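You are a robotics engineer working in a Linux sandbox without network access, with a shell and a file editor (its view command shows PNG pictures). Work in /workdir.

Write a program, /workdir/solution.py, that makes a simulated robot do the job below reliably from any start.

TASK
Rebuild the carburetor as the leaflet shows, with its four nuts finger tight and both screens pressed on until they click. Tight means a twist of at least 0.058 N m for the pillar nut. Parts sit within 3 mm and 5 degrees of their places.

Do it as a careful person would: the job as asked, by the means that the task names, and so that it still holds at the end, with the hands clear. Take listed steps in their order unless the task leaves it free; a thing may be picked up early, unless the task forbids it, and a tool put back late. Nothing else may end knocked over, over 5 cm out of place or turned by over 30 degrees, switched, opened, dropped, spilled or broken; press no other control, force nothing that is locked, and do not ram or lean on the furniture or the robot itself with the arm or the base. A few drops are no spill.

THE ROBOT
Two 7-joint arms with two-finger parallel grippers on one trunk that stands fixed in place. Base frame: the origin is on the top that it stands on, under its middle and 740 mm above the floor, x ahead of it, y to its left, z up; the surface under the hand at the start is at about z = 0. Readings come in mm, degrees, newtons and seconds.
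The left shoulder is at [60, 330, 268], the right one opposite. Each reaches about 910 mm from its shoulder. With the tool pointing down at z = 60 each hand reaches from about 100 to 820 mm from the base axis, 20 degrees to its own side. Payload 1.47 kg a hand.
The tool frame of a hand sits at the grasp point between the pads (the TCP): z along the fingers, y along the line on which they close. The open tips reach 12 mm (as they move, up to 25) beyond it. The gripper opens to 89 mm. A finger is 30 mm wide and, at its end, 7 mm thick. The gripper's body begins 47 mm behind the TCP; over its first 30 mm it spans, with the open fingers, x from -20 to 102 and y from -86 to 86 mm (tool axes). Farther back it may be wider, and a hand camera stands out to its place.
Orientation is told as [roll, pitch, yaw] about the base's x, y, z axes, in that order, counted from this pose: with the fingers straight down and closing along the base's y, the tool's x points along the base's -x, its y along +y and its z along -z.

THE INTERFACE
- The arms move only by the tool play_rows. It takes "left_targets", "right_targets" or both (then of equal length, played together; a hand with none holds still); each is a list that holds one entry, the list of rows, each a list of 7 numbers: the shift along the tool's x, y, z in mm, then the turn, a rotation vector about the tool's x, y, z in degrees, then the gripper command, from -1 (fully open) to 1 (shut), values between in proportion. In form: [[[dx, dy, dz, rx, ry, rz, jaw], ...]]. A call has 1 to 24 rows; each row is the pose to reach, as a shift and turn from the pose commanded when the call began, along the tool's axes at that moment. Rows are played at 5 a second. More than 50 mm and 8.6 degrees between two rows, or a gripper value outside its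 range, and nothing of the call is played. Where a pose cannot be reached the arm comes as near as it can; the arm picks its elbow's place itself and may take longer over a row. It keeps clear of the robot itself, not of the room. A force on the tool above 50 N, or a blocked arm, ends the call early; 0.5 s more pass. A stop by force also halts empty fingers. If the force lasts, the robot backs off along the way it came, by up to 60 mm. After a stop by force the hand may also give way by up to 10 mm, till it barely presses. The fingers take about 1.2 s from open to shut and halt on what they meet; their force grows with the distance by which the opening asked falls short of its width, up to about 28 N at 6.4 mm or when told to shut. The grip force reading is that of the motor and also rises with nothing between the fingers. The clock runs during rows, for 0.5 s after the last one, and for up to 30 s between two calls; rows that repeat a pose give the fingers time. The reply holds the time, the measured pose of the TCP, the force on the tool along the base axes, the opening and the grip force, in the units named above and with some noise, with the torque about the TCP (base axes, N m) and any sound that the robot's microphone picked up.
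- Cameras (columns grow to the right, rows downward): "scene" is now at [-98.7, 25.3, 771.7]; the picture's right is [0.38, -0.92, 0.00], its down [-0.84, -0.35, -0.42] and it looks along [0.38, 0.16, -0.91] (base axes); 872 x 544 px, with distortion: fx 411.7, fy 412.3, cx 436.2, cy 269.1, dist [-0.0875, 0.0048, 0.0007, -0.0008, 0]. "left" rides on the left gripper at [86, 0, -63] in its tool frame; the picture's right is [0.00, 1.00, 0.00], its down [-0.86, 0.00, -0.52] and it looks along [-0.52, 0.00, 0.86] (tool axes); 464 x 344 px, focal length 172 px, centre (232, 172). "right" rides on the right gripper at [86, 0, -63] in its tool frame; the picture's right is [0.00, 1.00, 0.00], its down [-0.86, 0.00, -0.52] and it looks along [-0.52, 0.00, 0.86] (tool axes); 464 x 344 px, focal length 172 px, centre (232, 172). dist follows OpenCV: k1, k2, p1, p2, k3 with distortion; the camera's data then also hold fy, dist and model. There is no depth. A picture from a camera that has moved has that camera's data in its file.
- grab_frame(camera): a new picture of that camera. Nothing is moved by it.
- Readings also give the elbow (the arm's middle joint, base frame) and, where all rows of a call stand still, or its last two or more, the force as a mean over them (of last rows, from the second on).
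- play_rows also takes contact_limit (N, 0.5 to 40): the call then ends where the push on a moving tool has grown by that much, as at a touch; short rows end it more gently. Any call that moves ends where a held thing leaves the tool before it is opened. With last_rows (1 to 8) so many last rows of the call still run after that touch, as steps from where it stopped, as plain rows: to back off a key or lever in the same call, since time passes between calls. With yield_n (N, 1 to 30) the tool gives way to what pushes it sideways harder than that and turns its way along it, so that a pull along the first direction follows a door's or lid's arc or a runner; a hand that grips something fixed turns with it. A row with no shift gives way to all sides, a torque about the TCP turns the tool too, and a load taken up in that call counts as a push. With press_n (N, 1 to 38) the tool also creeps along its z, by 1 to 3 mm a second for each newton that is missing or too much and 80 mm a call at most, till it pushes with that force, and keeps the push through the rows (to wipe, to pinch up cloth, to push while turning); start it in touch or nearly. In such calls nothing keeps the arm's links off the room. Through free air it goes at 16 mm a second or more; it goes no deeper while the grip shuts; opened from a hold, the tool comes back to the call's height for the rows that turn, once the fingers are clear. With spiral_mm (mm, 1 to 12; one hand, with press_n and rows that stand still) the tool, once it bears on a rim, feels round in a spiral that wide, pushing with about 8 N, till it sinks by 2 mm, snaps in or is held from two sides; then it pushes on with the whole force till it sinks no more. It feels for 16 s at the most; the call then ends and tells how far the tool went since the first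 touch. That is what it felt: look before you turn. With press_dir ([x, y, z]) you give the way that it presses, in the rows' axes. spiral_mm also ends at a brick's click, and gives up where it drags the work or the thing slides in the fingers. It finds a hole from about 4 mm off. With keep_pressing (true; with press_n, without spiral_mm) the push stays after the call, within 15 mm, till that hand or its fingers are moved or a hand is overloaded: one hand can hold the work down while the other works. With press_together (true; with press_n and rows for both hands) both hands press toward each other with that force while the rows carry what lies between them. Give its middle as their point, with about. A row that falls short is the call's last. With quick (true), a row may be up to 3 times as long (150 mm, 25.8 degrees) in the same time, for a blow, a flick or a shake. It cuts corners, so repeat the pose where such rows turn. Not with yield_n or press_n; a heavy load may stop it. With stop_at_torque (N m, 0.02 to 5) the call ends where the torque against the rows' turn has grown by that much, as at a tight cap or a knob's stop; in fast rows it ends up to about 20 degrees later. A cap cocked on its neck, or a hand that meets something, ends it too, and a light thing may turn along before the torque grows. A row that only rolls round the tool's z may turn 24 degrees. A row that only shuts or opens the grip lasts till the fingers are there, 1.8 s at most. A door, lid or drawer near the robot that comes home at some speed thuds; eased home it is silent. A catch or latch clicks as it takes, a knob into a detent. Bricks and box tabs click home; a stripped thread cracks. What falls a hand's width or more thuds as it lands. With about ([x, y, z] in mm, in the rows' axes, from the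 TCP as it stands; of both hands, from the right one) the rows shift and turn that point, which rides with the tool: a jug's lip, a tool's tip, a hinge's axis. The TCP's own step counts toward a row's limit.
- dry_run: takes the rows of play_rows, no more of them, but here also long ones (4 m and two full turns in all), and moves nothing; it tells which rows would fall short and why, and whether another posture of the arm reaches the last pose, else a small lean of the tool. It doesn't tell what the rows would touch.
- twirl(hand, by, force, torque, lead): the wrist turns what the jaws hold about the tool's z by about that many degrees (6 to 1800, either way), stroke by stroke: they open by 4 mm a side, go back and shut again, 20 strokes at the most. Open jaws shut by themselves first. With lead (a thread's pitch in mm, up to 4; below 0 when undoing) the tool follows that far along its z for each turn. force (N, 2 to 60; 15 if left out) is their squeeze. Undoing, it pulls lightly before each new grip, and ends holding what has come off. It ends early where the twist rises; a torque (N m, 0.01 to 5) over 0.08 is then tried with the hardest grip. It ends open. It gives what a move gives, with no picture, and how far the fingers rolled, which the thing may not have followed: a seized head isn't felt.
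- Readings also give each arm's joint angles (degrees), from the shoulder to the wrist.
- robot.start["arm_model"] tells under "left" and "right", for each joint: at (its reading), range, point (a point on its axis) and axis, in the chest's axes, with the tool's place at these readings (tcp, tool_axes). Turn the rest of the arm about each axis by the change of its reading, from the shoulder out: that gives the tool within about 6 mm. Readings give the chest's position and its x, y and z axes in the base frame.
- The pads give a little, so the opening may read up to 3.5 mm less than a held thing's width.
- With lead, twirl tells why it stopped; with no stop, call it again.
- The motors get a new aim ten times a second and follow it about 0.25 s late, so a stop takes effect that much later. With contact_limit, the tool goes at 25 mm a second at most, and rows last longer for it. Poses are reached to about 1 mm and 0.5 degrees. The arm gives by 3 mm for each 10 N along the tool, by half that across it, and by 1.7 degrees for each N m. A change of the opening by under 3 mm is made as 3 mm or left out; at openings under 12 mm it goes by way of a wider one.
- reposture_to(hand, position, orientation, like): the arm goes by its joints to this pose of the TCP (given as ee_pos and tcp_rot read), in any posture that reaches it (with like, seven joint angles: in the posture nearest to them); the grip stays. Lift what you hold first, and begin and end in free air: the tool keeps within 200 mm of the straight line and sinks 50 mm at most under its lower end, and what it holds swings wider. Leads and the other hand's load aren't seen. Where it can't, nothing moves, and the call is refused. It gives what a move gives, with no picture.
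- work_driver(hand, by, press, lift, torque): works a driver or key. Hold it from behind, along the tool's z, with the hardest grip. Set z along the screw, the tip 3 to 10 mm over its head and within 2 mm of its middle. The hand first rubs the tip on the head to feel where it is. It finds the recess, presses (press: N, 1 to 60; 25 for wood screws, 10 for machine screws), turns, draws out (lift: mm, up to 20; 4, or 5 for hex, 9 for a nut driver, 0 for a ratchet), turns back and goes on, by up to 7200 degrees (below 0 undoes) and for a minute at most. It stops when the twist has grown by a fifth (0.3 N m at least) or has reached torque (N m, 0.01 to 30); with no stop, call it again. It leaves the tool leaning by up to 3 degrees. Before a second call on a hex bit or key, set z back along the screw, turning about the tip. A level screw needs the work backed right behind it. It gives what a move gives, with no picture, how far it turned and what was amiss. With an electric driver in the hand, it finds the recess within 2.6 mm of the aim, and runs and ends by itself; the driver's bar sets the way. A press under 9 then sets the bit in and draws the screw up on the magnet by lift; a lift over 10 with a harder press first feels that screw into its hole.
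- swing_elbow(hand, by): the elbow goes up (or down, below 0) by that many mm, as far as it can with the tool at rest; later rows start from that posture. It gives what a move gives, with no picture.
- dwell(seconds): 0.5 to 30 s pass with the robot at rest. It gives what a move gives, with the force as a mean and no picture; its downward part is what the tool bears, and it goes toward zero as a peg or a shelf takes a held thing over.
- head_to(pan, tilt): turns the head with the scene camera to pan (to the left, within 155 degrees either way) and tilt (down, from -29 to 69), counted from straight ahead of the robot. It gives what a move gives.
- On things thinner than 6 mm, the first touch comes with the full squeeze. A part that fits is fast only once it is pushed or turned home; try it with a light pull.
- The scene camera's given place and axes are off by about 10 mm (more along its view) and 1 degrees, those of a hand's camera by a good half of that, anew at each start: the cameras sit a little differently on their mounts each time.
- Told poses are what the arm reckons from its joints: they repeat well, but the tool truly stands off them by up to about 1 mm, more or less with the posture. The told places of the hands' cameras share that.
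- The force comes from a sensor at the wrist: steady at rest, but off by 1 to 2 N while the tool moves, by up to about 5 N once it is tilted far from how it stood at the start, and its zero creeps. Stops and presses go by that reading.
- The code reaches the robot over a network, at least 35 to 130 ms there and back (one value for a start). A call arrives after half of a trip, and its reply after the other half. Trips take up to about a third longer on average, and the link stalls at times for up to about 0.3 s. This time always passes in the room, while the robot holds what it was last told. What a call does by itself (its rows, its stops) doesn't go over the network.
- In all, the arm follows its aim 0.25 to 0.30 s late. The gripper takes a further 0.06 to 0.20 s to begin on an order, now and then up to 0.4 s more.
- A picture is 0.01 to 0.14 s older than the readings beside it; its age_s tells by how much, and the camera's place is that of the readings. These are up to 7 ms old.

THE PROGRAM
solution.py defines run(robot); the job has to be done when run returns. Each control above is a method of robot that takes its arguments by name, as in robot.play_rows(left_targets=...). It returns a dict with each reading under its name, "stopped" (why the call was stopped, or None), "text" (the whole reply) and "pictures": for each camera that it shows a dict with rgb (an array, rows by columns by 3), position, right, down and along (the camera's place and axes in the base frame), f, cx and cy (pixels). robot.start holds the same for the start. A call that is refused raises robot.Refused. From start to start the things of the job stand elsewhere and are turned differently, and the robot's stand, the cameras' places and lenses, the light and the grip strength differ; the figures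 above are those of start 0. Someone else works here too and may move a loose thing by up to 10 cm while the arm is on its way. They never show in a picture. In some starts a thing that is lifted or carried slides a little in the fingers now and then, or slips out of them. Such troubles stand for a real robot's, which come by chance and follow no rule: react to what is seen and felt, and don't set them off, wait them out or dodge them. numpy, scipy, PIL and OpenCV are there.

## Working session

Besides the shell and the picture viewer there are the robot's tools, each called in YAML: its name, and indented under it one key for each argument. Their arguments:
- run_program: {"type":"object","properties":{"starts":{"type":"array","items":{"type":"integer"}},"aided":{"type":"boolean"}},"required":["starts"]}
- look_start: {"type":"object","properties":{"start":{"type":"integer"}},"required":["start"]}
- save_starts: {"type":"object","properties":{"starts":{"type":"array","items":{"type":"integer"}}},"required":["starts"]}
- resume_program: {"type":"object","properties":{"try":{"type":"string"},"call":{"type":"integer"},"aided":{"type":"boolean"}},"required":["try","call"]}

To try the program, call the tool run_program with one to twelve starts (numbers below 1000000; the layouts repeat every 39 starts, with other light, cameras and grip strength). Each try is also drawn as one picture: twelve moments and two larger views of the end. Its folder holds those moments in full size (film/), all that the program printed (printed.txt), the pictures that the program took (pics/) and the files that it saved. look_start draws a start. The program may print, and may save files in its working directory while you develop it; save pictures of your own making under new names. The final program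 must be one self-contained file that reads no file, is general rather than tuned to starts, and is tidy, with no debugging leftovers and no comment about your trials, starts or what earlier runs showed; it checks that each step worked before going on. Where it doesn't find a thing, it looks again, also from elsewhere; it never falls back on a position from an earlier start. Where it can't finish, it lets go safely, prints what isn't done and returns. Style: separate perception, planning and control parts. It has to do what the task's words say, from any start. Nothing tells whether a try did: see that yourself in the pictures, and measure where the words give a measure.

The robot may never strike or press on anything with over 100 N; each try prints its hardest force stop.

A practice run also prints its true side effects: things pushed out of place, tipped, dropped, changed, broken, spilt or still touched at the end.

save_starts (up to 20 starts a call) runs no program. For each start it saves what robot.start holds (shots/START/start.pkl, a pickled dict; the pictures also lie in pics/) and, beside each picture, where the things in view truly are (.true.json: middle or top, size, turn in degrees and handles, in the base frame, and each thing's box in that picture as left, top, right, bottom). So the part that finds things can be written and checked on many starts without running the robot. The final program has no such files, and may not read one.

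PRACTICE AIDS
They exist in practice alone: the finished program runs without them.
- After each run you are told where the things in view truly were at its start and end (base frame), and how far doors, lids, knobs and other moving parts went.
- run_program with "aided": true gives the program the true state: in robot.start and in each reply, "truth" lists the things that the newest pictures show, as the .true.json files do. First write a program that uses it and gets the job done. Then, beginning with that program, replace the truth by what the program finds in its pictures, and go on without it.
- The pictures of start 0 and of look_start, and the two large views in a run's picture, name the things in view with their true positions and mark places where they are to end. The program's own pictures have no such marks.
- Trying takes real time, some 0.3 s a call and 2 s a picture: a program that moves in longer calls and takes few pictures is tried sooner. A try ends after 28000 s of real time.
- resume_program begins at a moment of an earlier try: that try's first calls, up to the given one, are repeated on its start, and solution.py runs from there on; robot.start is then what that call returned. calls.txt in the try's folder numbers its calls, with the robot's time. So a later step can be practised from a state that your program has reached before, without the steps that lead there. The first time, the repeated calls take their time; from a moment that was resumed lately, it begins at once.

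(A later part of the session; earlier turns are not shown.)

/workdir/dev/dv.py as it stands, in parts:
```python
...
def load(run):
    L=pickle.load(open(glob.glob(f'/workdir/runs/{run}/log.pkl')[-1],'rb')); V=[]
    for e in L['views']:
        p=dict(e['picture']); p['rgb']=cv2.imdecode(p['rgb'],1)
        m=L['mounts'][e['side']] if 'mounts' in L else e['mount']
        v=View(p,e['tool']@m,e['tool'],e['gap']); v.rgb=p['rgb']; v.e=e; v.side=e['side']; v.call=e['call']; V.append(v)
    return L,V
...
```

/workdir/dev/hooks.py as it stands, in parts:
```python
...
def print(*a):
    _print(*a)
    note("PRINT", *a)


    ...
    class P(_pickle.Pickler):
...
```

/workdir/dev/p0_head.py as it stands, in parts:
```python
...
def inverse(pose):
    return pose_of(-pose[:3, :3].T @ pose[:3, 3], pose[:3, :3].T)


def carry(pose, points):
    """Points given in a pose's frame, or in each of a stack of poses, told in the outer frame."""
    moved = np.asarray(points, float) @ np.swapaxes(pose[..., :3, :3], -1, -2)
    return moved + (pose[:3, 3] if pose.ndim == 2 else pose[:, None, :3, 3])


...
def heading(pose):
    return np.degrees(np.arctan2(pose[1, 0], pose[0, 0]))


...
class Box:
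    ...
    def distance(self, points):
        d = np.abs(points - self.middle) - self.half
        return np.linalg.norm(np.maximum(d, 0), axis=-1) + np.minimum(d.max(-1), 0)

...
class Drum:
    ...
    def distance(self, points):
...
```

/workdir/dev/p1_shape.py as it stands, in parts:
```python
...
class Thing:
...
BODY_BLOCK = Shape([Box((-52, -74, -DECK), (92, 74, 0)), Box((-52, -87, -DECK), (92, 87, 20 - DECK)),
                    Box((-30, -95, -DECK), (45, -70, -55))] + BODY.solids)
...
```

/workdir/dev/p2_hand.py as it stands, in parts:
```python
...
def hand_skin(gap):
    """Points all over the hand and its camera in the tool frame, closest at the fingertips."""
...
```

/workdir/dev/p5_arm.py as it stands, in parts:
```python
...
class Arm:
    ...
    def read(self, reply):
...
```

```bash
cd /workdir/dev; cat hooks.py dv.py build.sh evplan.py det.py evdet.py; ls ../runs
```

```text
# ---- development hooks (not part of the final program) ----
import copyreg as _copyreg, pickle as _pickle, time as _time, traceback as _traceback
np.set_printoptions(precision=2, suppress=True, linewidth=170)
LOG = {"views": [], "calls": 0, "t": 0.0}


_print = print


def print(*a):
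    _print(*a)
    note("PRINT", *a)


def _save_state(keep):

    class P(_pickle.Pickler):
        def persistent_id(self, o):
            if isinstance(o, Kind): return ("kind", o.name)
            if isinstance(o, Seat): return ("seat", [s for st in STEPS for s in st].index(o))
            if isinstance(o, _Spy): return ("robot", 0)
            if isinstance(o, Shape):
                for k in LARGE_KINDS + SMALL_KINDS:
                    if o is k.shape: return ("shape", k.name)
            if isinstance(o, type) and o.__name__ in globals() and globals()[o.__name__] is o and o.__module__ == __name__: return ("class", o.__name__)
            return None

        def reducer_override(self, o):
            if type(o).__module__ == __name__ and not isinstance(o, type) and type(o).__name__ != "function":
                return _copyreg._reconstructor, (type(o), object, None), o.__dict__
            return NotImplemented
    with open(f"state_{LOG['calls']}.pkl", "wb") as out:
        P(out).dump(keep)


def resumed(robot, run, call):
    import glob
    kinds = {k.name: k for k in LARGE_KINDS + SMALL_KINDS}

    class U(_pickle.Unpickler):
        def persistent_load(self, i):
            return {"kind": lambda n: kinds[n], "shape": lambda n: kinds[n].shape, "robot": lambda n: robot, "seat": lambda n: [s for st in STEPS for s in st][n], "class": lambda n: globals()[n]}[i[0]](i[1])
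    f = U(open(f"/workdir/runs/{run}/state_{call}.pkl", "rb")).load()
    LOG["crew"], LOG["calls"] = f.crew, call
    return f


def note(*a):
    if a[0] == "checkpoint":
        return _save_state(a[1])
    if "spare" in a[0]:
        return
    with open("notes.txt", "a") as out:
        _print(f"[{LOG['calls']} {LOG['t']:.0f}s]", *[np.round(x, 2) if isinstance(x, (float, np.floating)) else x for x in a], file=out)


class _Spy:
    def __init__(self, robot):
        self._r, self.start, self.Refused = robot, robot.start, robot.Refused

    def __getattr__(self, name):
        def call(**k):
            LOG["calls"] += 1
            try:
                r = getattr(self._r, name)(**k)
            except self.Refused as e:
                LOG["calls"] -= 1
                note("REFUSED", name, str(e)[:200])
                raise
            LOG["t"] = r.get("t", LOG["t"])
            if name == "grab_frame":
                LOG["picture"] = r["pictures"][k["camera"]]
            LOG["reply"] = r
            return r
        return call


_look = Arm.look


def _logged_look(self, screens=()):
    LOG["tag"] = __import__("sys")._getframe(2).f_code.co_name
    v = _look(self, screens)
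    p = dict(LOG["picture"])
    p["rgb"] = cv2.imencode(".png", p["rgb"])[1]
    LOG["views"].append(dict(call=LOG["calls"], side=self.side, tool=v.tool, pose=self.pose, gap=self.gap, picture=p, posture=self.posture, mount=self.mount, tag=LOG.get("tag")))
    return v


Arm.look = _logged_look
_init = Crew.__init__


def _logged_init(self, robot):
    LOG["crew"] = self
    _init(self, robot)


Crew.__init__ = _logged_init
_run = run


def run(robot):
    t0 = _time.time()
    try:
        _run(_Spy(robot))
    except Exception:
        note('CRASH', _traceback.format_exc()[-1500:]); _print(_traceback.format_exc()[-260:])
    finally:
        f = LOG.get("crew")
        out = dict(views=LOG["views"], start={k: v for k, v in robot.start.items() if k != "pictures"})
        if f is not None and hasattr(f, "room"):
            out.update(body=f.room.body.pose, mounts={a.side: a.mount for a in f.arms}, whites={a.side: a.white for a in f.arms}, leaflet=f.room.leaflet.pose)
        _pickle.dump(out, open("log.pkl", "wb"))
        note("real", _time.time() - t0, "cpu", _time.process_time(), "wall", _time.strftime("%H:%M:%S"))
import sys,pickle,glob,json,os
os.environ.setdefault('OMP_NUM_THREADS','1')
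for f in sorted(glob.glob('/workdir/dev/p[0-9]*.py')): exec(compile(open(f).read(),f,'exec'))
np.set_printoptions(precision=2,suppress=True,linewidth=170)
def told(c): return pose_of(c['position'],np.array([c['right'],c['down'],c['along']]).T)
M0={'right':[-3.75,-7.6,9.5,.48,.08,-.26],'left':[1.76,-3.57,.67,-.17,-.7,-.07]}
def oldview(l):
    tag,h,(p,R),c=l[:4]; Rt=told(c)[:3,:3]@CAMERA_MOUNT[:3,:3].T; tool=pose_of(p,Rt); m=M0[h]
    v=View(c,tool@shift(*m[:3])@CAMERA_MOUNT@turn(*m[3:]),tool,88.8); v.rgb=c['rgb']; return v
def rgb_of(v): return np.clip(np.exp(v.tone)-TONE_FLOOR,0,255).astype(np.uint8) if not hasattr(v,'rgb') else v.rgb
def crop(v,P,w,items=(),size=300,gamma=.75,label=None):
    u=v.project(np.array(P,float)); d=carry(inverse(v.camera),P)[2]; s=size/2/(w*v.focal[0]/max(d,10))
    M=np.array([[-s,0,size/2+s*u[0]],[0,-s,size/2+s*u[1]]])
    im=cv2.warpAffine(np.ascontiguousarray(rgb_of(v)),M,(size,size),flags=cv2.INTER_CUBIC); im=(255*(im/255.)**gamma).astype(np.uint8)
    for k,(sh,pose) in enumerate(items):
        for q in v.outline(sh,pose)[1]: cv2.circle(im,tuple(((M[:,:2]@q+M[:,2])*8).astype(int)),7,[(0,255,0),(255,0,255),(0,255,255)][k%3],-1,cv2.LINE_AA,3)
    if label: cv2.putText(im,label,(2,13),0,.45,(255,255,0))
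    return im
def sheet(ims,n=6,path='/tmp/m.png'):
    ims=list(ims)
    while len(ims)%n: ims.append(ims[0]*0)
    cv2.imwrite(path,np.vstack([np.hstack(ims[i:i+n]) for i in range(0,len(ims),n)])[:,:,::-1])
def load(run):
    L=pickle.load(open(glob.glob(f'/workdir/runs/{run}/log.pkl')[-1],'rb')); V=[]
    for e in L['views']:
        p=dict(e['picture']); p['rgb']=cv2.imdecode(p['rgb'],1)
        m=L['mounts'][e['side']] if 'mounts' in L else e['mount']
        v=View(p,e['tool']@m,e['tool'],e['gap']); v.rgb=p['rgb']; v.e=e; v.side=e['side']; v.call=e['call']; V.append(v)
    return L,V
def truth(s):
    T={}
    for c in ('scene','left','right'):
        for t in json.load(open(f'/workdir/shots/{s}/pics/000_{c}.true.json'))['things']: T[(t['name'],tuple(t['centre']))]=t
    return list(T.values())
def best(V,P,n):
    sc=[]
    for v in V:
        c=carry(inverse(v.camera),P); sc.append(v.shows(np.array([P],float),25)[0]*(c[2]>10)*(v.camera[2,3]-P[2])/c[2]**3*((v.camera[2,3]-P[2])/np.linalg.norm(c))**2)
    return [V[i] for i in np.argsort(sc)[::-1][:n] if sc[i]>0]
#!/bin/bash
# build.sh dev [extra.py] | final
cd /workdir/dev
if [ "$1" = final ]; then cat p[0-9]_*.py | python3 strip_notes.py > ../solution.py; else cat p[0-9]_*.py $2 hooks.py > ../solution.py; fi
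python3 -m py_compile ../solution.py && wc -l ../solution.py; rm -rf ../__pycache__
exec(open('det.py').read())
K={k.name:k for k in LARGE_KINDS+SMALL_KINDS}
def setup(s):
    st=pickle.load(open(f'/workdir/shots/{s}/start.pkl','rb'))
    C={h:Chain(st['arm_model'][h],np.array(st['chest position'])) for h in ('left','right')}
    b,F=pickle.load(open(f'/tmp/stock{s}.pkl','rb'))
    room=Room(list(C.values()),b); room.things=[Thing(K[n].shape,p,K[n]) for n,p,_ in F]
    room.leaflet=Thing(LEAFLET,b@shift(232,0,-118)@LEAFLET_LEAN)
    return room,C,b
exec(open('dv.py').read())
import time
NAME={'choke tube':CHOKE,'booster venturi':BOOSTER,'emulsion tube':EMULSION,'idle jet':JET,'fuel float':FLOAT,'pump spring':SPRING,'pump plunger':PLUNGER,'carburetor cover':COVER,'air trumpet':TRUMPET,'pillar nut':NUT,'gauze screen':SCREEN}
RUNS={s:f'009_start{s}' for s in (0,1,2,3,4,5,7,8,12,15,17,18)}; RUNS.update({s:f'008_start{s}' for s in (6,9,11)})
def prep(s):
    L,V=load(RUNS[s]); b=L['body']
    for v in V: v.screens+=[(inverse(b),Box((-52,-74,-118),(92,74,-2)))]+[(shift(-60,-y),Box((-45,-45,0),(45,45,300))) for y in (330,-330)]+[(np.eye(4),Box((-40,-25,0),(28,25,330)))]
    for side in ('left','right'):
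        vs=[v for v in V if v.side==side]
        if vs:
            w=np.median(np.vstack([sample(v.tone,v.project(carry(b,[(38,0,0),(-35,0,0),(38,20,0),(-35,20,0),(45,-20,0)]))[None])[0] for v in vs[:4]]),axis=0)
            for v in vs: v.white=w
    return L,V,b
def region(b,pitch):
    ch=Chart(np.maximum(b[:2,3]+(-300,-420),(-30,-9999)),b[:2,3]+(370,450),pitch); Q=ch.points(0); P=carry(inverse(b),Q)
    ok=(P[...,1]>-405)&(P[...,1]<425)&~((np.abs(P[...,0]-20)<74)&(np.abs(P[...,1])<88))&~((P[...,0]>240)&(np.abs(P[...,1]+25)<190))&(P[...,0]<360)
    for y in (330,-330,0): ok&=np.linalg.norm(Q[...,:2]-(60*(y!=0),y),axis=-1)>(72 if y else 58)
    return ch,ok
def note(*a): print(*[np.round(x,2) if isinstance(x,(float,np.floating)) else x for x in a])
def bench(b):
    def f(Q):
        P=carry(inverse(b),Q)
        ok=(P[...,1]>-405)&(P[...,1]<425)&~((np.abs(P[...,0]-18)<69)&(np.abs(P[...,1])<89))&~((P[...,0]>240)&(np.abs(P[...,1]+25)<190))&(P[...,0]<360)
        for y in (330,-330,0): ok&=np.linalg.norm(Q[...,:2]-(60*(y!=0),y),axis=-1)>(72 if y else 58)
        return ok
    return np.maximum(b[:2,3]+(-300,-420),(-30,-9999)),b[:2,3]+(370,450),f
exec(open('det.py').read())
ALL={}; SP=[]
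def note(*a): SP.append((a[1],round(a[2],2),a[3].round().tolist()))
for s in (eval(sys.argv[1]) if len(sys.argv)>1 else RUNS):
    L,V,b=prep(s); t0=time.time(); SP.clear()
    F=take_stock(V,*bench(b),{k:k.count for k in LARGE_KINDS+SMALL_KINDS})
    bad=[]
    for t in truth(s):
        k=NAME.get(t['name'].replace('trumpet','air trumpet') if t['name']=='trumpet' else t['name']); 
        if k is None: continue
        d=[np.linalg.norm(carry(f.pose,(20*(k is COVER),0,0))[:2]-t['centre'][:2]) for f in F if f.kind is k]
        if min(d,default=99)>2.5: bad.append((k.name,t['centre'][:2],round(float(min(d,default=99)),1)))
    miss={k.name:k.count-sum(f.kind is k for f in F) for k in LARGE_KINDS+SMALL_KINDS if sum(f.kind is k for f in F)<k.count}
    low={k.name:min(f.score for f in F if f.kind is k) for k in LARGE_KINDS+SMALL_KINDS if any(f.kind is k for f in F)}
    print(s,f'{time.time()-t0:.0f}s','BAD',bad,'MISS',miss,'weak',[(f.kind.name,round(float(f.score),2),f.pose[:2,3].round().tolist()) for f in F if f.score<(0.6 if f.kind in LARGE_KINDS else .38)],'rivals',[x for x in SP if x[1]>low[x[0]]-.1])
    pickle.dump((b,[(f.kind.name,f.pose,f.score) for f in F]),open(f'/tmp/stock{s}.pkl','wb'))
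002_start1
003_start0
004_start0
005_start0
006_start0
007_start0
008_start0
008_start11
008_start6
008_start9
009_start0
009_start1
009_start12
009_start15
009_start17
009_start18
009_start2
009_start3
009_start4
009_start5
009_start7
009_start8
010_start4
010_start6
011_start4
012_start4
```

View /workdir/start0/pics/000_scene.png

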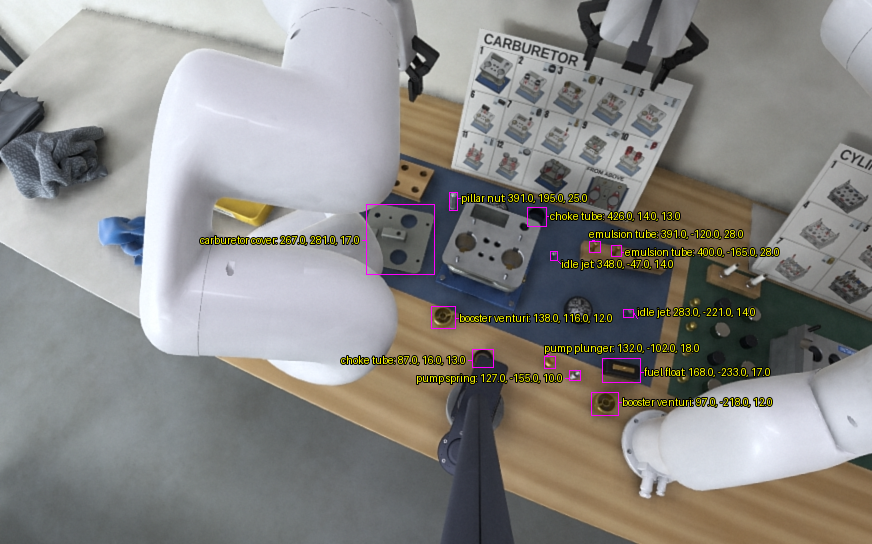

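```bash
cd /workdir/dev; ./build.sh dev; ls ../runs/012_start4 ../runs/012_start4/film | head -40; cat /workdir/shots/0/pics/000_scene.true.json | head -c 2500
```

```text
1782 ../solution.py
../runs/012_start4:
calls.txt
film
film.png
log.pkl
printed.txt
solution.py

../runs/012_start4/film:
00_360s.png
01_379s.png
02_399s.png
03_422s.png
04_446s.png
05_469s.png
06_469s.png
07_494s.png
08_523s.png
09_551s.png
10_581s.png
11_593s.png
{"time_s": 0.0, "things": [{"name": "choke tube", "centre": [87.0, 16.0, 13.0], "size": [37.0, 37.0, 26.0], "yaw": 43.0, "tilt": 0, "foot_top_z": [0.0, 26.0], "box": [472, 349, 493, 367]}, {"name": "choke tube", "centre": [426.0, 14.0, 13.0], "size": [37.0, 37.0, 26.0], "yaw": 94.0, "tilt": 0, "foot_top_z": [0.0, 26.0], "box": [527, 207, 546, 226]}, {"name": "booster venturi", "centre": [97.0, -218.0, 12.0], "size": [37.0, 46.0, 24.0], "yaw": -141.0, "tilt": 0, "foot_top_z": [0.0, 24.0], "box": [591, 392, 618, 415]}, {"name": "booster venturi", "centre": [138.0, 116.0, 12.0], "size": [37.0, 46.0, 24.0], "yaw": -144.0, "tilt": 0, "foot_top_z": [0.0, 24.0], "box": [431, 306, 455, 328]}, {"name": "emulsion tube", "centre": [391.0, -120.0, 28.0], "size": [10.0, 10.0, 48.0], "yaw": -79.0, "tilt": 0, "foot_top_z": [4.0, 52.0], "box": [589, 241, 600, 252]}, {"name": "emulsion tube", "centre": [400.0, -165.0, 28.0], "size": [10.0, 10.0, 48.0], "yaw": -70.0, "tilt": 0, "foot_top_z": [4.0, 52.0], "box": [611, 245, 621, 256]}, {"name": "idle jet", "centre": [348.0, -47.0, 14.0], "size": [8.0, 8.0, 28.0], "yaw": 28.0, "tilt": 0, "foot_top_z": [0.0, 28.0], "box": [550, 251, 557, 260]}, {"name": "idle jet", "centre": [283.0, -221.0, 14.0], "size": [8.0, 8.0, 28.0], "yaw": -119.0, "tilt": 0, "foot_top_z": [0.0, 28.0], "box": [623, 309, 633, 317]}, {"name":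 "fuel float", "centre": [168.0, -233.0, 17.0], "size": [66.0, 28.0, 34.0], "yaw": 99.0, "tilt": 0, "foot_top_z": [0.0, 34.0], "box": [602, 358, 640, 382]}, {"name": "pump spring", "centre": [127.0, -155.0, 10.0], "size": [15.0, 15.0, 20.0], "yaw": -80.0, "tilt": 0, "foot_top_z": [0.0, 20.0], "box": [569, 370, 580, 380]}, {"name": "pump plunger", "centre": [132.0, -102.0, 18.0], "size": [16.0, 16.0, 36.0], "yaw": 76.0, "tilt": 0, "foot_top_z": [0.0, 36.0], "box": [544, 356, 555, 368]}, {"name": "carburetor cover", "centre": [267.0, 281.0, 17.0], "size": [146.0, 142.0, 33.0], "yaw": 10.0, "tilt": 0, "foot_top_z": [0.0, 33.0], "box": [366, 204, 434, 274]}, {"name": "air trumpet", "centre": [240.0, 405.0, 18.0], "size": [49.0, 101.0, 36.0], "yaw": -90.0, "tilt": 0, "foot_top_z": [0.0, 36.0]}, {"name": "air trumpet", "centre": [434.0, 477.0, 18.0], "size": [49.0, 101.0, 36.0], "yaw": -162.0, "tilt": 0, "foot_top_z": [0.0, 36.0]}, {"name": "pillar nut", "centre": [173.0, 478.0, 25.0], "size": [15.0, 15.0, 49.0], "yaw": -115.0, "tilt": 0, "foot_top_z": [0.0, 49.0]}, {"name": "pillar nut", "centre": [391.0, 195.0, 25.0], "size
```

run_program:
  starts: [4,2,8,12]

```text
start 4: the program ran to its end; ended at 657 s after 315 calls; force stops 0; side effects: none; picture: runs/013_start4/film.png
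truly, at the start (base frame, mm): choke tube middle [182.0, 100.0, 13.0], turned 1.0 degrees; choke tube middle [210.0, -162.0, 13.0], turned 136.0 degrees; booster venturi middle [111.0, 36.0, 12.0], turned 149.0 degrees; booster venturi middle [506.0, -262.0, 12.0], turned -79.0 degrees; emulsion tube middle [458.0, -54.0, 28.0], turned -83.0 degrees; emulsion tube middle [464.0, -100.0, 28.0], turned -74.0 degrees; idle jet middle [310.0, -96.0, 14.0], turned -57.0 degrees; idle jet middle [436.0, -313.0, 14.0], turned -175.0 degrees; fuel float middle [322.0, -248.0, 17.0], turned 28.0 degrees; pump spring middle [277.0, -132.0, 10.0], turned -139.0 degrees; pump plunger middle [479.0, -334.0, 18.0], turned -97.0 degrees; carburetor cover middle [295.0, 224.0, 17.0], turned 91.0 degrees; air trumpet middle [572.0, 331.0, 18.0], turned 176.0 degrees; air trumpet middle [385.0, 422.0, 18.0], turned 39.0 degrees; pillar nut middle [184.0, 362.0, 25.0], turned -11.0 degrees; pillar nut middle [176.0, 293.0, 25.0], turned -13.0 degrees
truly, at the end (base frame, mm): choke tube middle [305.0, 70.0, 80.0], turned -10.0 degrees; choke tube middle [305.0, -20.0, 80.0], turned 145.0 degrees; booster venturi middle [305.0, -20.0, 105.0], turned 92.0 degrees; booster venturi middle [305.0, 70.0, 105.0], turned -91.0 degrees; emulsion tube middle [322.0, 36.0, 93.0], turned -44.0 degrees; idle jet middle [291.0, 15.0, 103.0], turned -17.0 degrees; idle jet middle [291.0, 35.0, 103.0], turned -137.0 degrees; fuel float middle [348.0, -237.0, 17.0], turned 136.0 degrees; pump spring middle [277.0, -132.0, 10.0], turned -139.0 degrees; pump plunger middle [479.0, -334.0, 18.0], turned -97.0 degrees; carburetor cover middle [295.0, 224.0, 17.0], turned 91.0 degrees; air trumpet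 middle [572.0, 331.0, 18.0], turned 176.0 degrees; air trumpet middle [385.0, 422.0, 18.0], turned 39.0 degrees; pillar nut middle [184.0, 362.0, 25.0], turned -11.0 degrees; pillar nut middle [176.0, 293.0, 25.0], turned -13.0 degrees; pillar nut middle [235.0, 333.0, 25.0], turned 116.0 degrees
Setback: the float doesn't go in.
Setback: the float doesn't go in.
Setback: the float doesn't go in.
Setback: the float doesn't go in.
Setback: the float doesn't go in.
Setback: the float doesn't go in.
Setback: the float doesn't go in.
ew))
    ~~~~^^^^^^^^^^^^^^
  File "solution.py", line 1663, in work
    fitter.fit(seat)
    ~~~~~~~~~~^^^^^^
  File "solution.py", line 1475, in fit
    raise Setback(f"a {seat.kind.name} could not be fitted")
<run_path>.Setback: a float could not be fitted

start 2: the program ran to its end; ended at 689 s after 323 calls; force stops 0; side effects: none; picture: runs/013_start2/film.png
truly, at the start (base frame, mm): choke tube middle [184.0, -332.0, 13.0], turned 126.0 degrees; choke tube middle [328.0, -279.0, 13.0], turned 3.0 degrees; booster venturi middle [346.0, -166.0, 12.0], turned 166.0 degrees; booster venturi middle [535.0, -310.0, 12.0], turned 82.0 degrees; emulsion tube middle [461.0, -99.0, 28.0], turned -90.0 degrees; emulsion tube middle [461.0, -145.0, 28.0], turned -81.0 degrees; idle jet middle [291.0, -189.0, 14.0], turned 66.0 degrees; idle jet middle [208.0, -82.0, 14.0], turned 147.0 degrees; fuel float middle [164.0, -18.0, 17.0], turned 95.0 degrees; pump spring middle [402.0, -206.0, 10.0], turned -126.0 degrees; pump plunger middle [578.0, -245.0, 18.0], turned -173.0 degrees; carburetor cover middle [224.0, 194.0, 17.0], turned -164.0 degrees; air trumpet middle [190.0, 359.0, 18.0], turned 70.0 degrees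; air trumpet middle [517.0, 384.0, 18.0], turned 28.0 degrees; pillar nut middle [381.0, 325.0, 25.0], turned -29.0 degrees; pillar nut middle [435.0, 45.0, 25.0], turned 29.0 degrees
truly, at the end (base frame, mm): choke tube middle [305.0, -20.0, 80.0], turned -144.0 degrees; choke tube middle [305.0, 70.0, 80.0], turned 65.0 degrees; booster venturi middle [305.0, -20.0, 105.0], turned -90.0 degrees; booster venturi middle [305.0, 71.0, 105.0], turned 90.0 degrees; emulsion tube middle [322.0, 14.0, 93.0], turned -49.0 degrees; emulsion tube middle [322.0, 35.0, 93.0], turned -44.0 degrees; fuel float middle [320.0, -181.0, 17.0], turned 90.0 degrees; pump spring middle [402.0, -206.0, 10.0], turned -126.0 degrees; pump plunger middle [578.0, -245.0, 18.0], turned -173.0 degrees; carburetor cover middle [224.0, 194.0, 17.0], turned -164.0 degrees; air trumpet middle [190.0, 359.0, 18.0], turned 70.0 degrees; air trumpet middle [517.0, 384.0, 18.0], turned 28.0 degrees; pillar nut middle [381.0, 325.0, 25.0], turned -29.0 degrees; pillar nut middle [435.0, 45.0, 25.0], turned 29.0 degrees; pillar nut middle [473.0, -13.0, 25.0], turned 173.0 degrees; pillar nut middle [345.0, 339.0, 25.0], turned 8.0 degrees
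Setback: the float doesn't go in.
Setback: the float doesn't go in.
Setback: the float doesn't go in.
Setback: the float doesn't go in.
Setback: the float doesn't go in.
Setback: the float doesn't go in.
Setback: the float doesn't go in.
ew))
    ~~~~^^^^^^^^^^^^^^
  File "solution.py", line 1663, in work
    fitter.fit(seat)
    ~~~~~~~~~~^^^^^^
  File "solution.py", line 1475, in fit
    raise Setback(f"a {seat.kind.name} could not be fitted")
<run_path>.Setback: a float could not be fitted

start 8: the program ran to its end; ended at 777 s after 341 calls; force stops 2, the hardest at 151 N; side effects: none; picture: runs/013_start8/film.png
truly, at the start (base frame, mm): choke tube middle [222.0, 50.0, 13.0], turned -3.0 degrees; choke tube middle [267.0, -160.0, 13.0], turned 31.0 degrees; booster venturi middle [283.0, 8.0, 12.0], turned -75.0 degrees; booster venturi middle [311.0, -75.0, 12.0], turned -154.0 degrees; emulsion tube middle [453.0, 22.0, 28.0], turned -88.0 degrees; emulsion tube middle [454.0, -24.0, 28.0], turned -79.0 degrees; idle jet middle [179.0, 30.0, 14.0], turned 112.0 degrees; idle jet middle [330.0, -147.0, 14.0], turned 151.0 degrees; fuel float middle [599.0, -155.0, 17.0], turned 21.0 degrees; pump spring middle [214.0, 107.0, 10.0], turned 139.0 degrees; pump plunger middle [153.0, 87.0, 18.0], turned 51.0 degrees; carburetor cover middle [318.0, 322.0, 17.0], turned 108.0 degrees; air trumpet middle [533.0, 476.0, 18.0], turned -158.0 degrees; pillar nut middle [445.0, 242.0, 25.0], turned 120.0 degrees; pillar nut middle [307.0, 517.0, 25.0], turned 61.0 degrees; pillar nut middle [194.0, 245.0, 25.0], turned 117.0 degrees
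truly, at the end (base frame, mm): choke tube middle [305.0, 80.0, 80.0], turned 5.0 degrees; choke tube middle [305.0, 170.0, 80.0], turned 62.0 degrees; booster venturi middle [305.0, 80.0, 105.0], turned 90.0 degrees; booster venturi middle [305.0, 170.0, 105.0], turned -91.0 degrees; emulsion tube middle [322.0, 135.0, 93.0], turned -75.0 degrees; emulsion tube middle [322.0, 114.0, 93.0], turned -75.0 degrees; idle jet middle [291.0, 136.0, 103.0], turned 142.0 degrees; idle jet middle [291.0, 114.0, 103.0], turned 166.0 degrees; fuel float middle [342.0, -86.0, 17.0], turned 46.0 degrees; pump spring middle [214.0, 107.0, 10.0], turned 139.0 degrees; pump plunger middle [153.0, 87.0, 18.0], turned 51.0 degrees; carburetor cover middle [318.0, 322.0, 17.0], turned 108.0 degrees; air trumpet middle [533.0, 476.0, 18.0], turned -158.0 degrees; pillar nut middle [445.0, 242.0, 25.0], turned 120.0 degrees; pillar nut middle [307.0, 517.0, 25.0], turned 61.0 degrees; pillar nut middle [194.0, 245.0, 25.0], turned 117.0 degrees
Setback: the choke tube is blocked, or has been moved.
Setback: the float doesn't go in.
Setback: the float doesn't go in.
Setback: the float doesn't go in.
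Setback: the float doesn't go in.
Setback: the float doesn't go in.
Setback: the float doesn't go in.
Setback: the float doesn't go in.
ew))
    ~~~~^^^^^^^^^^^^^^
  File "solution.py", line 1663, in work
    fitter.fit(seat)
    ~~~~~~~~~~^^^^^^
  File "solution.py", line 1475, in fit
    raise Setback(f"a {seat.kind.name} could not be fitted")
<run_path>.Setback: a float could not be fitted

start 12: the program ran to its end; ended at 673 s after 310 calls; force stops 1, the hardest at 198 N; side effects: none; picture: runs/013_start12/film.png
truly, at the start (base frame, mm): choke tube middle [433.0, 150.0, 13.0], turned 0.0 degrees; choke tube middle [258.0, 38.0, 13.0], turned -37.0 degrees; booster venturi middle [463.0, 351.0, 12.0], turned 167.0 degrees; booster venturi middle [426.0, -131.0, 12.0], turned -165.0 degrees; emulsion tube middle [476.0, 88.0, 28.0], turned -85.0 degrees; emulsion tube middle [481.0, 42.0, 28.0], turned -76.0 degrees; idle jet middle [399.0, 73.0, 14.0], turned -51.0 degrees; fuel float middle [374.0, -17.0, 17.0], turned 30.0 degrees; pump spring middle [170.0, -74.0, 10.0], turned -55.0 degrees; pump plunger middle [252.0, -89.0, 18.0], turned -175.0 degrees; carburetor cover middle [268.0, 425.0, 17.0], turned -1.0 degrees; air trumpet middle [142.0, 230.0, 18.0], turned 173.0 degrees; air trumpet middle [464.0, 571.0, 18.0], turned -5.0 degrees; pillar nut middle [558.0, 485.0, 25.0], turned -42.0 degrees; pillar nut middle [382.0, 508.0, 25.0], turned 107.0 degrees; pillar nut middle [421.0, 203.0, 25.0], turned 71.0 degrees
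truly, at the end (base frame, mm): choke tube middle [305.0, 180.0, 80.0], turned 16.0 degrees; booster venturi middle [304.0, 180.0, 105.0], turned 91.0 degrees; booster venturi middle [305.0, 269.0, 105.0], turned -90.0 degrees; fuel float middle [370.0, 18.0, 17.0], turned 90.0 degrees; pump spring middle [170.0, -74.0, 10.0], turned -55.0 degrees; pump plunger middle [252.0, -89.0, 18.0], turned -175.0 degrees; carburetor cover middle [268.0, 425.0, 17.0], turned -1.0 degrees; air trumpet middle [142.0, 230.0, 18.0], turned 173.0 degrees; air trumpet middle [464.0, 571.0, 18.0], turned -5.0 degrees; pillar nut middle [558.0, 485.0, 25.0], turned -42.0 degrees; pillar nut middle [382.0, 508.0, 25.0], turned 107.0 degrees; pillar nut middle [121.0, 557.0, 25.0], turned -37.0 degrees; pillar nut middle [421.0, 203.0, 25.0], turned 71.0 degrees; gauze screen middle [286.0, 567.0, 12.0], turned -37.0 degrees; gauze screen middle [176.0, 65.0, 12.0], turned 55.0 degrees; jet block middle [482.0, 20.0, 11.0], turned -84.0 degrees
Setback: the float doesn't go in.
Setback: the float doesn't go in.
Setback: the float doesn't go in.
Setback: the float doesn't go in.
Setback: the float doesn't go in.
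Setback: the float doesn't go in.
Setback: the float doesn't go in.
ew))
    ~~~~^^^^^^^^^^^^^^
  File "solution.py", line 1663, in work
    fitter.fit(seat)
    ~~~~~~~~~~^^^^^^
  File "solution.py", line 1475, in fit
    raise Setback(f"a {seat.kind.name} could not be fitted")
<run_path>.Setback: a float could not be fitted
```

```bash
cd /workdir/runs; for s in 4 8; do echo == $s; cut -c1-190 013_start$s/notes.txt | head -90; done
```

```text
== 4
[11 24s] calibrated left 5 0.94 [305.99  25.56] 0.14 13
[50 85s] calibrated right 5 0.95 [305.4   25.06] -0.21 9
[68 111s] found 22
[69 111s] PLAN choke tube [183. 100.] right 2.22 lean 0 to [306.  70. 106.]
[71 143s]  seen [ 1.23 -0.38  0.  ] 0.0 0.84
[74 148s]  gripped 38.0 27.1 [ 0.3 -0.7  0.5]
[76 151s]  held [ 0.07 -0.58 -0.11] [ 0.    0.02 -0.  ] 0.46 38.0
[76 151s]  site [ 0.35 -0.    0.34] 0.89
[79 156s]  lowered True [-0.07  0.8  -1.69] [ 0.3 -1.1  0.5]
[80 159s]  spiral [  1.86  -2.24 -12.79] stopped in row 2 (right hand): it sank and bears again, or is held from two sides; the commanded pose is now the measured one
[86 170s] PLAN choke tube [ 211. -163.] left 3.96 lean 0 to [305. -20. 106.]
[89 178s]  seen [1.   0.92 0.  ] 0.0 0.76
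[93 184s]  gripped 38.0 27.9 [0.1 0.3 0.7]
[95 187s]  held [ 0.62 -0.07 -0.05] [-0.    0.01  0.  ] 0.7 38.0
[95 187s]  site [0.56 0.36 0.03] 0.9
[98 193s]  lowered False [ -0.11   0.34 -11.83] [0.1 0.2 0.3]
[102 195s]   dry run: left hand would fall short: row 9, 10, 11, 12, 13, 14, 15, 16, 17 (row 9: joint 2, 7 at its end (1 is at the shoulder); short by 2.0 mm and 17.0 degrees; another postur
[103 195s]   dry run: left hand would fall short: row 9, 10, 11 (row 9: joint 2, 7 at its end (1 is at the shoulder); short by 2.0 mm and 17.0 degrees; another posture of the arm reaches the
[105 201s] PLAN booster venturi [ 506. -262.] right 3.98 lean 0 to [306.  70. 108.]
[107 206s]  seen [-0.63 -0.51  0.  ] 0.05 0.88
[110 211s]  gripped 36.8 27.6 [ 0.3 -0.5  0.9]
[112 216s]  held [ 0.43 -0.01 -0.26] [ 0.    0.12 -0.15] 0.78 36.8
[112 216s]  site [0.07 0.08 0.15] 0.94
[115 221s]  lowered False [  0.47   0.71 -10.5 ] [ 0.3 -0.6 -0.2]
[119 224s] PLAN booster venturi [112.  36.] right 3.59 lean 0 to [305. -20. 108.]
[121 228s]  seen [-0.15 -0.31  0.  ] 0.76 0.76
[124 232s]  gripped 36.8 27.6 [ 0.9 -0.8  1. ]
[126 236s]  held [ 0.57  0.06 -0.22] [0.   0.1  0.38] 0.77 36.8
[126 236s]  site [-0.2  -0.07 -0.13] 0.95
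[129 241s]  lowered False [ -0.1    0.09 -11.07] [ 0.6 -0.5  0.1]
[133 244s] PLAN emulsion tube [ 464. -100.] right 4.0 lean 0 to [322.  35.  88.]
[135 249s]  seen [-0.16  0.24  0.  ] 0.0 0.54
[138 254s]  gripped 10.0 27.9 [ 0.4 -0.6  0.5]
[140 257s]  held [-0.61  0.1  -0.06] [-0.    0.02  0.  ] 0.58 10.0
[140 257s]  site [-0.01 -0.15  0.22] 0.95
[143 265s]  lowered False [  0.     0.49 -30.34] [ 0.4 -0.1  0.5]
[147 268s] PLAN emulsion tube [459. -54.] right 5.88 lean 0 to [322.  14.  88.]
[149 273s]  seen [-0.26  0.    0.  ] 0.0 0.67
[152 278s]  gripped 10.0 28.0 [ 0.6 -0.6  0.5]
[154 281s]  held [-0.37 -0.03 -0.03] [-0.   -0.01 -0.  ] 0.64 10.0
[154 281s]  site [-0.41  0.06 -0.05] 0.93
[157 289s]  lowered False [ -0.4    0.11 -30.01] [ 0.8 -0.5  0.2]
[161 292s] PLAN idle jet [ 436. -313.] right 5.33 lean 0 to [291.  36. 104.]
[163 296s]  seen [-0.48  0.1   0.  ] 0.0 0.59
[166 301s]  gripped 8.0 27.7 [ 0.4 -0.2  0.9]
[168 306s]  held [-0.63 -0.01 -0.06] [-0.    0.01 -0.  ] 0.21 8.0
[168 306s]  site [-0.3   0.09 -0.1 ] 0.91
[171 312s]  lowered False [ -0.47  -0.14 -14.02] [ 0.2 -0.4  0.4]
[175 315s] PLAN idle jet [311. -96.] right 8.91 lean 0 to [291.  15. 104.]
[178 323s]  seen [-0.66 -0.86  0.  ] 0.0 0.42
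[181 328s]  gripped 8.0 27.8 [ 0.6 -0.3  0.4]
[183 331s]  held [-0.74  0.06 -0.08] [-0.    0.01  0.  ] 0.53 8.0
[183 331s]  site [ 0.23 -0.43  0.17] 0.89
[186 337s]  lowered False [ -0.18   1.07 -14.45] [0.2 2.4 1.4]
[190 339s] PLAN float [ 323. -248.] right 3.07 lean 0 to [376.  48. 104.]
[192 344s]  seen [1.81 2.13 0.  ] -0.63 0.79
[195 349s]  gripped 28.0 28.0 [ 0.5 -0.3  0.8]
[197 353s]  held [-0.26 -0.14  0.18] [0.   0.03 0.55] 0.72 28.0
[197 353s]  site [-0.01  0.13  0.22] 0.93
[200 358s]  lowered True [-0.26  0.42 -1.14] [ 0.1 -0.2  1.2]
[201 375s]  spiral [ 1.32 -1.92 -1.14] None
[201 375s] PRINT Setback: the float doesn't go in.
[201 375s] SETBACK [377.3  45.7 157.7] 28.0
[204 384s]  put down [ 0.65 -0.21 -1.22] [ 0.8 -0.5  0.7]
[207 387s] PLAN float [ 346. -235.] right 3.13 lean 0 to [376.  48. 104.]
[209 388s]  seen [-0.34 -0.28  0.  ] 0.22 0.84
[212 393s]  gripped 28.0 28.1 [0.4 0.  0.6]
[214 397s]  held [-0.19 -0.12  0.23] [0.   0.01 0.37] 0.74 28.0
[214 397s]  site [ 0.29  0.1  -0.08] 0.92
[217 401s]  lowered True [0.68 0.03 0.15] [ 0.1 -0.4  0.9]
[218 419s]  spiral [4.38 0.22 0.05] None
[218 419s] PRINT Setback: the float doesn't go in.
[218 419s] SETBACK [380.4  48.  158.1] 28.0
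[221 427s]  put down [0.64 0.38 0.17] [0.3 0.  0.5]
[224 430s]   dry run: right hand would fall short: row 13, 14, 15, 16, 17, 18, 19, 20, 21, 22, 23, 24 (row 13: the arm would meet the robot's body; short by 2.0 mm and 17.0 degrees; another 
[226 430s] PLAN float [ 346. -235.] right 2.85 lean 0 to [376.  48. 104.]
[228 432s]  seen [-0.32  0.2   0.  ] -0.03 0.85
[231 437s]  gripped 28.0 27.8 [0.3 0.  0.8]
[233 441s]  held [ 0.35 -0.16  0.24] [ 0.    0.04 -0.06] 0.66 28.0
[233 441s]  site [0.04 0.05 0.06] 0.92
[236 445s]  lowered True [-0.16  1.03 -0.29] [ 0.3 -0.2  0.9]
[237 463s]  spiral [ 3.32  0.28 -0.09] None
[237 463s] PRINT Setback: the float doesn't go in.
[237 463s] SETBACK [378.8  48.1 158.4] 28.0
[241 474s]  put down [ 0.3   0.01 -0.34] [0.3 0.1 1. ]
[244 477s] PLAN float [ 346. -235.] right 2.85 lean 0 to [376.  48. 104.]
[246 479s]  seen [-0.01  0.09  0.  ] 0.2 0.86
[249 483s]  gripped 28.0 27.2 [ 0.2 -0.1  0.8]
[251 488s]  held [ 0.44 -0.05  0.18] [0.   0.01 0.41] 0.7 28.0
[251 488s]  site [-0.46  0.21 -0.17] 0.85
== 8
[11 26s] calibrated left 5 0.95 [304.79 125.43] -0.06 14
[51 90s] calibrated right 5 0.92 [305.01 124.87] 0.11 8
[67 116s] found 22
[68 116s] PLAN choke tube [ 268. -160.] right 2.3 lean 0 to [305. 170. 106.]
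[70 146s]  seen [0.46 0.82 0.  ] 0.0 0.75
[73 152s]  gripped 36.8 27.0 [-0.1  0.   0.1]
[75 157s]  held [-0.19  0.65  0.2 ] [-0. -0.  0.] 0.55 36.8
[75 157s]  site [-0.31  0.52 -0.62] 0.9
[77 161s]  lowered False [  0.07   0.15 -11.24] [-0.1  0.  -0.4]
[81 164s] PLAN choke tube [223.  50.] right 6.54 lean 0 to [305.  80. 106.]
[83 168s]  seen [-0.24  0.26  0.  ] 0.0 0.65
[85 171s] PRINT Setback: the choke tube is blocked, or has been moved.
[85 171s] SETBACK [222.7  50.4  52.1] 50.8
[94 197s] seek choke tube 110 3 [(array([223.27,  49.88]), np.float64(0.74))]
[95 197s] PLAN choke tube [223.  50.] left 6.6 lean 0 to [305.  80. 106.]
[97 202s]  seen [-0.42  0.48  0.  ] 0.0 0.7
[100 207s]  gripped 38.0 28.2 [0.2 0.  0.3]
[102 210s]  held [ 0.01 -0.31 -0.35] [-0.  0. -0.] 0.7 38.0
[102 210s]  site [-0.06  0.36 -0.34] 0.93
[105 216s]  lowered False [  0.61   0.69 -11.68] [ 0.2 -0.6  0.1]
[109 219s] PLAN booster venturi [311. -74.] left 2.37 lean 0 to [305. 170. 108.]
[111 224s]  seen [ 0.37 -0.08  0.  ] -0.77 0.88
[115 230s]  gripped 38.0 28.0 [-0.2  0.   0.7]
[117 234s]  held [ 0.62 -0.02  0.01] [0.   0.07 0.09] 0.78 38.0
[117 234s]  site [-0.31  0.32  0.19] 0.92
[120 240s]  lowered False [  0.01  -0.32 -10.31] [-0.1 -0.1 -0.4]
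[124 243s] PLAN booster venturi [283.   8.] left 6.12 lean 28 to [295. -85.   0.]
[127 256s]  seen [-0.23 -0.24  0.  ] 2.61 0.69
[130 262s]  gripped 36.8 28.1 [1.  0.  0.8]
[132 268s]  put down [0.12 0.23 0.28] [0.3 0.3 0.7]
[135 272s] PLAN booster venturi [295. -85.] left 2.52 lean 0 to [305.  80. 108.]
[137 275s]  seen [-0.05  0.18  0.  ] -1.63 0.87
[140 280s]  gripped 36.8 28.1 [-0.2 -0.2  0.6]
[142 284s]  held [ 0.32 -0.23 -0.15] [-0.    0.11 -0.1 ] 0.81 36.8
[142 284s]  site [-0.41  0.41  0.12] 0.92
[145 290s]  lowered False [ -0.29   0.44 -10.78] [-0.7 -0.3 -0.3]
[149 293s] PLAN emulsion tube [452.  23.] left 3.98 lean 0 to [322. 135.  88.]
[151 298s]  seen [0.24 0.35 0.  ] 0.0 0.64
[155 304s]  gripped 10.3 27.5 [-0.4  0.1  0.3]
[157 307s]  held [-0.65 -0.14 -0.05] [0.   0.03 0.  ] 0.48 10.3
[157 307s]  site [-0.33  0.19  0.43] 0.92
[160 312s]  lowered True [ 0.46 -0.34 -2.79] [-0.1  0.   0.1]
[161 322s]  spiral [ -1.56   4.03 -32.49] stopped in row 2 (left hand): the force on the tool passed its limit at 50 N (the readings are from after the stop); the commanded pose is now the m
[165 325s] PLAN emulsion tube [454. -23.] left 5.71 lean 0 to [322. 114.  88.]
[167 329s]  seen [0.04 0.14 0.  ] 0.0 0.47
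[170 334s]  gripped 9.9 27.8 [-0.2 -0.1  0.3]
[172 337s]  held [-1.19  0.18 -0.13] [0.   0.02 0.  ] 0.52 9.9
[172 337s]  site [0.01 0.18 0.09] 0.95
[175 342s]  lowered True [ 0.48  0.17 -2.63] [ 0.2 -0.4 -0.1]
[176 361s]  spiral [  0.52   1.97 -32.73] None
[181 366s] PLAN idle jet [179.  30.] left 5.3 lean 0 to [291. 135. 104.]
[183 370s]  seen [0.61 0.26 0.  ] 0.0 0.7
[186 375s]  gripped 8.1 27.9 [-0.1 -0.1  0. ]
[188 378s]  held [-0.71 -0.25 -0.07] [0.   0.01 0.  ] 0.16 8.1
[188 378s]  site [-0.24  0.58  0.06] 0.92
[191 383s]  lowered True [ 0.18 -0.09 -2.99] [ 0.   0.  -0.2]
[192 391s]  spiral [ -0.86  -0.35 -16.29] stopped in row 2 (left hand): it sank and bears again, or is held from two sides; the commanded pose is now the measured one
[196 393s] PLAN idle jet [ 330. -147.] left 6.81 lean 0 to [291. 114. 104.]
[198 397s]  seen [0.53 0.77 0.  ] 0.0 0.57
[201 402s]  gripped 8.1 28.2 [-0.4 -0.3  0.2]
[203 406s]  held [-1.05 -0.09 -0.1 ] [0.   0.02 0.  ] 0.42 8.1
[203 406s]  site [-0.38  0.58  0.34] 0.9
[206 411s]  lowered True [ 0.33  0.58 -3.61] [ 0.   0.6 -0.1]
[207 430s]  spiral [ -0.07   2.09 -16.42] None
[213 438s] PLAN float [ 598. -155.] right 7.77 lean 0 to [375. 148. 104.]
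[215 444s]  seen [-1.95 -0.46  0.  ] -0.51 0.84
[218 448s]  gripped 28.1 28.0 [-0.1  0.5  0.3]
[221 457s]  held [0.54 0.84 0.07] [ 0.   -0.02 -0.  ] 0.64 28.1
[221 457s]  site [ 0.88 -0.15 -0.33] 0.87
[223 460s]  lowered True [ 0.53 -0.43  0.06] [-0.1  0.5  0.7]
[224 478s]  spiral [4.13 0.23 0.05] None
[224 478s] PRINT Setback: the float doesn't go in.
[224 478s] SETBACK [379.4 148.6 156.7] 28.1
[227 486s]  put down [ 0.07  0.5  -0.37] [0.  0.4 0.5]
[230 489s] PLAN float [345. -85.] right 2.87 lean 0 to [375. 148. 104.]
[233 497s]  seen [-5.12  1.58  0.  ] 0.29 0.8
[236 502s]  gripped 28.1 27.9 [-0.2  0.3  0.3]
[238 506s]  held [0.58 0.86 0.05] [ 0.   -0.04 -0.13] 0.68 28.1
[238 506s]  site [-0.1   0.48  0.49] 0.86
[241 511s]  lowered True [ 0.5   0.78 -0.45] [-0.4  0.3  0.5]
[242 528s]  spiral [ 3.9   1.29 -0.74] None
[242 528s] PRINT Setback: the float doesn't go in.
[242 528s] SETBACK [379.6 148.6 157.5] 28.1
[246 543s]  put down [ 0.19  0.22 -0.05] [-0.3  0.3  0.5]
[249 546s]   dry run: right hand would fall short: row 10, 11, 12, 13, 14, 15, 16, 17, 18, 19, 20, 21, 22, 23, 24 (row 10: the arm would meet the robot's body; short by 0.0 mm and 37.0 degre
[250 546s]   dry run: right hand would fall short: row 10, 11 (row 10: the arm would meet the robot's body; short by 0.0 mm and 37.0 degrees; another posture of the arm reaches the last pose
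[251 546s] PLAN float [345. -85.] right 2.93 lean 0 to [375. 148. 104.]
[253 548s]  seen [-0.48  0.91  0.  ] -0.18 0.85
[256 553s]  gripped 28.1 27.9 [-0.2  0.3  0.3]
[258 557s]  held [0.22 0.89 0.07] [-0.   -0.01  0.04] 0.65 28.1
```

```bash
cd /workdir/runs; grep -n -i "failed\|stop" 013_start12/notes.txt 013_start8/notes.txt | cut -c1-400; grep -n -i "stop\|force" 013_start12/calls.txt | head; head -5 013_start12/calls.txt | cut -c1-300
```

```text
013_start12/notes.txt:37:[139 282s]  spiral [  0.07   0.33 -31.85] stopped in row 2 (left hand): the force on the tool passed its limit at 198 N (the readings are from after the stop); the commanded pose is now the measured one
013_start8/notes.txt:43:[161 322s]  spiral [ -1.56   4.03 -32.49] stopped in row 2 (left hand): the force on the tool passed its limit at 50 N (the readings are from after the stop); the commanded pose is now the measured one
013_start8/notes.txt:57:[192 391s]  spiral [ -0.86  -0.35 -16.29] stopped in row 2 (left hand): it sank and bears again, or is held from two sides; the commanded pose is now the measured one
1 9.0 s play_rows
2 12.7 s play_rows
3 12.8 s grab_frame
4 15.8 s play_rows
5 15.9 s grab_frame
```

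```bash
cd /workdir/dev; cat > /tmp/a.py <<'E'
exec(open('dv.py').read())
L,V=load('013_start8')
for v in V:
    if 82<=v.call<=98: print(v.call,v.side,v.tool[:3,3],heading(v.tool),v.gap,v.e['posture'])
v=[v for v in V if v.call==83][0]
b=L['body']; print(b[:3,3])
for z in (52,50,48,45):
    p=v.tool.copy(); p[2,3]=z; P=carry(p,hand_skin(51)); d=Thing(BODY_BLOCK,b).distance(P); k=d.argmin(); print(z,d[k],hand_skin(51)[k],carry(inverse(b),P[k]))
cv2.imwrite('/tmp/m.png',cv2.resize(v.rgb[::-1,::-1,::-1],None,fx=2,fy=2))
E
python3 - < /tmp/a.py; sed -n 80,90p ../runs/013_start8/calls.txt; tail -60 ../runs/013_start8/notes.txt | grep -v "seen\|site\|held\|gripped\|dry" | cut -c1-200
```

```text
83 right [223.1  50.2  63.5] -165.03314812230096 50.8 [ 113.6    9.2  -46.   140.    11.5   34.1 -136.6]
89 right [139.8 -59.8 184.4] -0.1474019033399112 29.9 [ 79.8 -35.9  -5.9 155.9  -3.9  60.2  77. ]
92 left [198.5   0.3 184.5] 45.16029915646737 29.7 [ 22.2 -25.1  42.2 142.4  19.6  58.5  96.2]
94 left [141.2  61.1 185. ] -90.3521071564201 29.7 [ 57.3 -37.7  15.  156.2  10.4  60.6 -26.1]
97 left [223.3  49.2  63.1] -164.99741002634696 50.8 [  64.9   -8.6   -5.3  158.    -1.8   30.7 -103.7]
[305.01 124.87 118.  ]
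52 3.417687698615626 [-52.  14. -83.] [-35.77 -47.5   17.17]
50 3.2109657930913755 [-52.  14. -83.] [-35.77 -47.5   15.17]
48 3.2109657930913755 [-52.  14. -83.] [-35.77 -47.5   13.17]
45 3.2109657930913755 [-52.  14. -83.] [-35.77 -47.5   10.17]
80 164.1 s grab_frame
81 165.1 s dry_run
82 168.2 s play_rows
83 168.3 s grab_frame
84 169.4 s play_rows
85 170.7 s play_rows
86 172.6 s play_rows
87 176.9 s play_rows
88 180.9 s play_rows
89 181.1 s grab_frame
90 186.4 s play_rows
[262 579s]  spiral [ 1.7  -2.79  0.26] None
[262 579s] PRINT Setback: the float doesn't go in.
[262 579s] SETBACK [377.3 145.8 157.7] 28.1
[265 587s]  put down [ 0.37 -0.31 -0.17] [0.1 0.2 0.6]
[270 590s] PLAN float [345. -85.] right 2.93 lean 0 to [375. 148. 104.]
[281 607s]  lowered True [0.55 0.93 0.6 ] [ 0.  -0.3  0.8]
[282 624s]  spiral [3.81 0.83 0.5 ] None
[282 624s] PRINT Setback: the float doesn't go in.
[282 624s] SETBACK [379.2 149.5 157.4] 28.1
[285 633s]  put down [-0.16  0.44  0.07] [ 0.2 -0.1  0.9]
[288 636s] PLAN float [345. -85.] right 3.05 lean 0 to [375. 148. 104.]
[299 652s]  lowered True [0.6  0.63 0.36] [-0.2 -0.1  1.1]
[300 670s]  spiral [ 2.4  -2.15  0.25] None
[300 670s] PRINT Setback: the float doesn't go in.
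[300 670s] SETBACK [378.6 146.3 158.5] 28.1
[304 682s]  put down [0.18 0.48 0.02] [-0.2 -0.3  0.8]
[307 685s] PLAN float [345. -85.] right 2.93 lean 0 to [375. 148. 104.]
[317 700s]  lowered True [-0.04  0.69 -0.01] [ 0.  -0.2  0.9]
[318 717s]  spiral [ 3.59  1.58 -0.1 ] None
[318 717s] PRINT Setback: the float doesn't go in.
[318 717s] SETBACK [378.6 148.6 158.4] 28.1
[322 729s]  put down [ 0.19  0.7  -0.01] [ 0.1 -0.2  0.8]
[325 732s] PLAN float [345. -84.] right 3.05 lean 0 to [375. 148. 104.]
[335 748s]  lowered True [0.01 0.78 0.37] [ 0.1 -0.2  0.8]
[336 765s]  spiral [3.48 2.82 0.47] None
[336 765s] PRINT Setback: the float doesn't go in.
[336 765s] SETBACK [379.8 151.2 157.7] 28.1
[339 773s]  put down [0.2  0.54 0.37] [0.3 0.1 0.7]
[341 776s] CRASH Traceback (most recent call last):
  File "solution.py", line 1773, in run
    _run(_Spy(robot))
    ~~~~^^^^^^^^^^^^^
  File "solution.py", line 1657, in run
    work(Fitter(crew))
    ~~~~^^^^^^^^^^^^^^
  File "solution.py", line 1663, in work
    fitter.fit(seat)
    ~~~~~~~~~~^^^^^^
  File "solution.py", line 1475, in fit
    raise Setback(f"a {seat.kind.name} could not be fitted")
<run_path>.Setback: a float could not be fitted

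[341 776s] real 1273.59 cpu 57.69 wall 03:15:32
```

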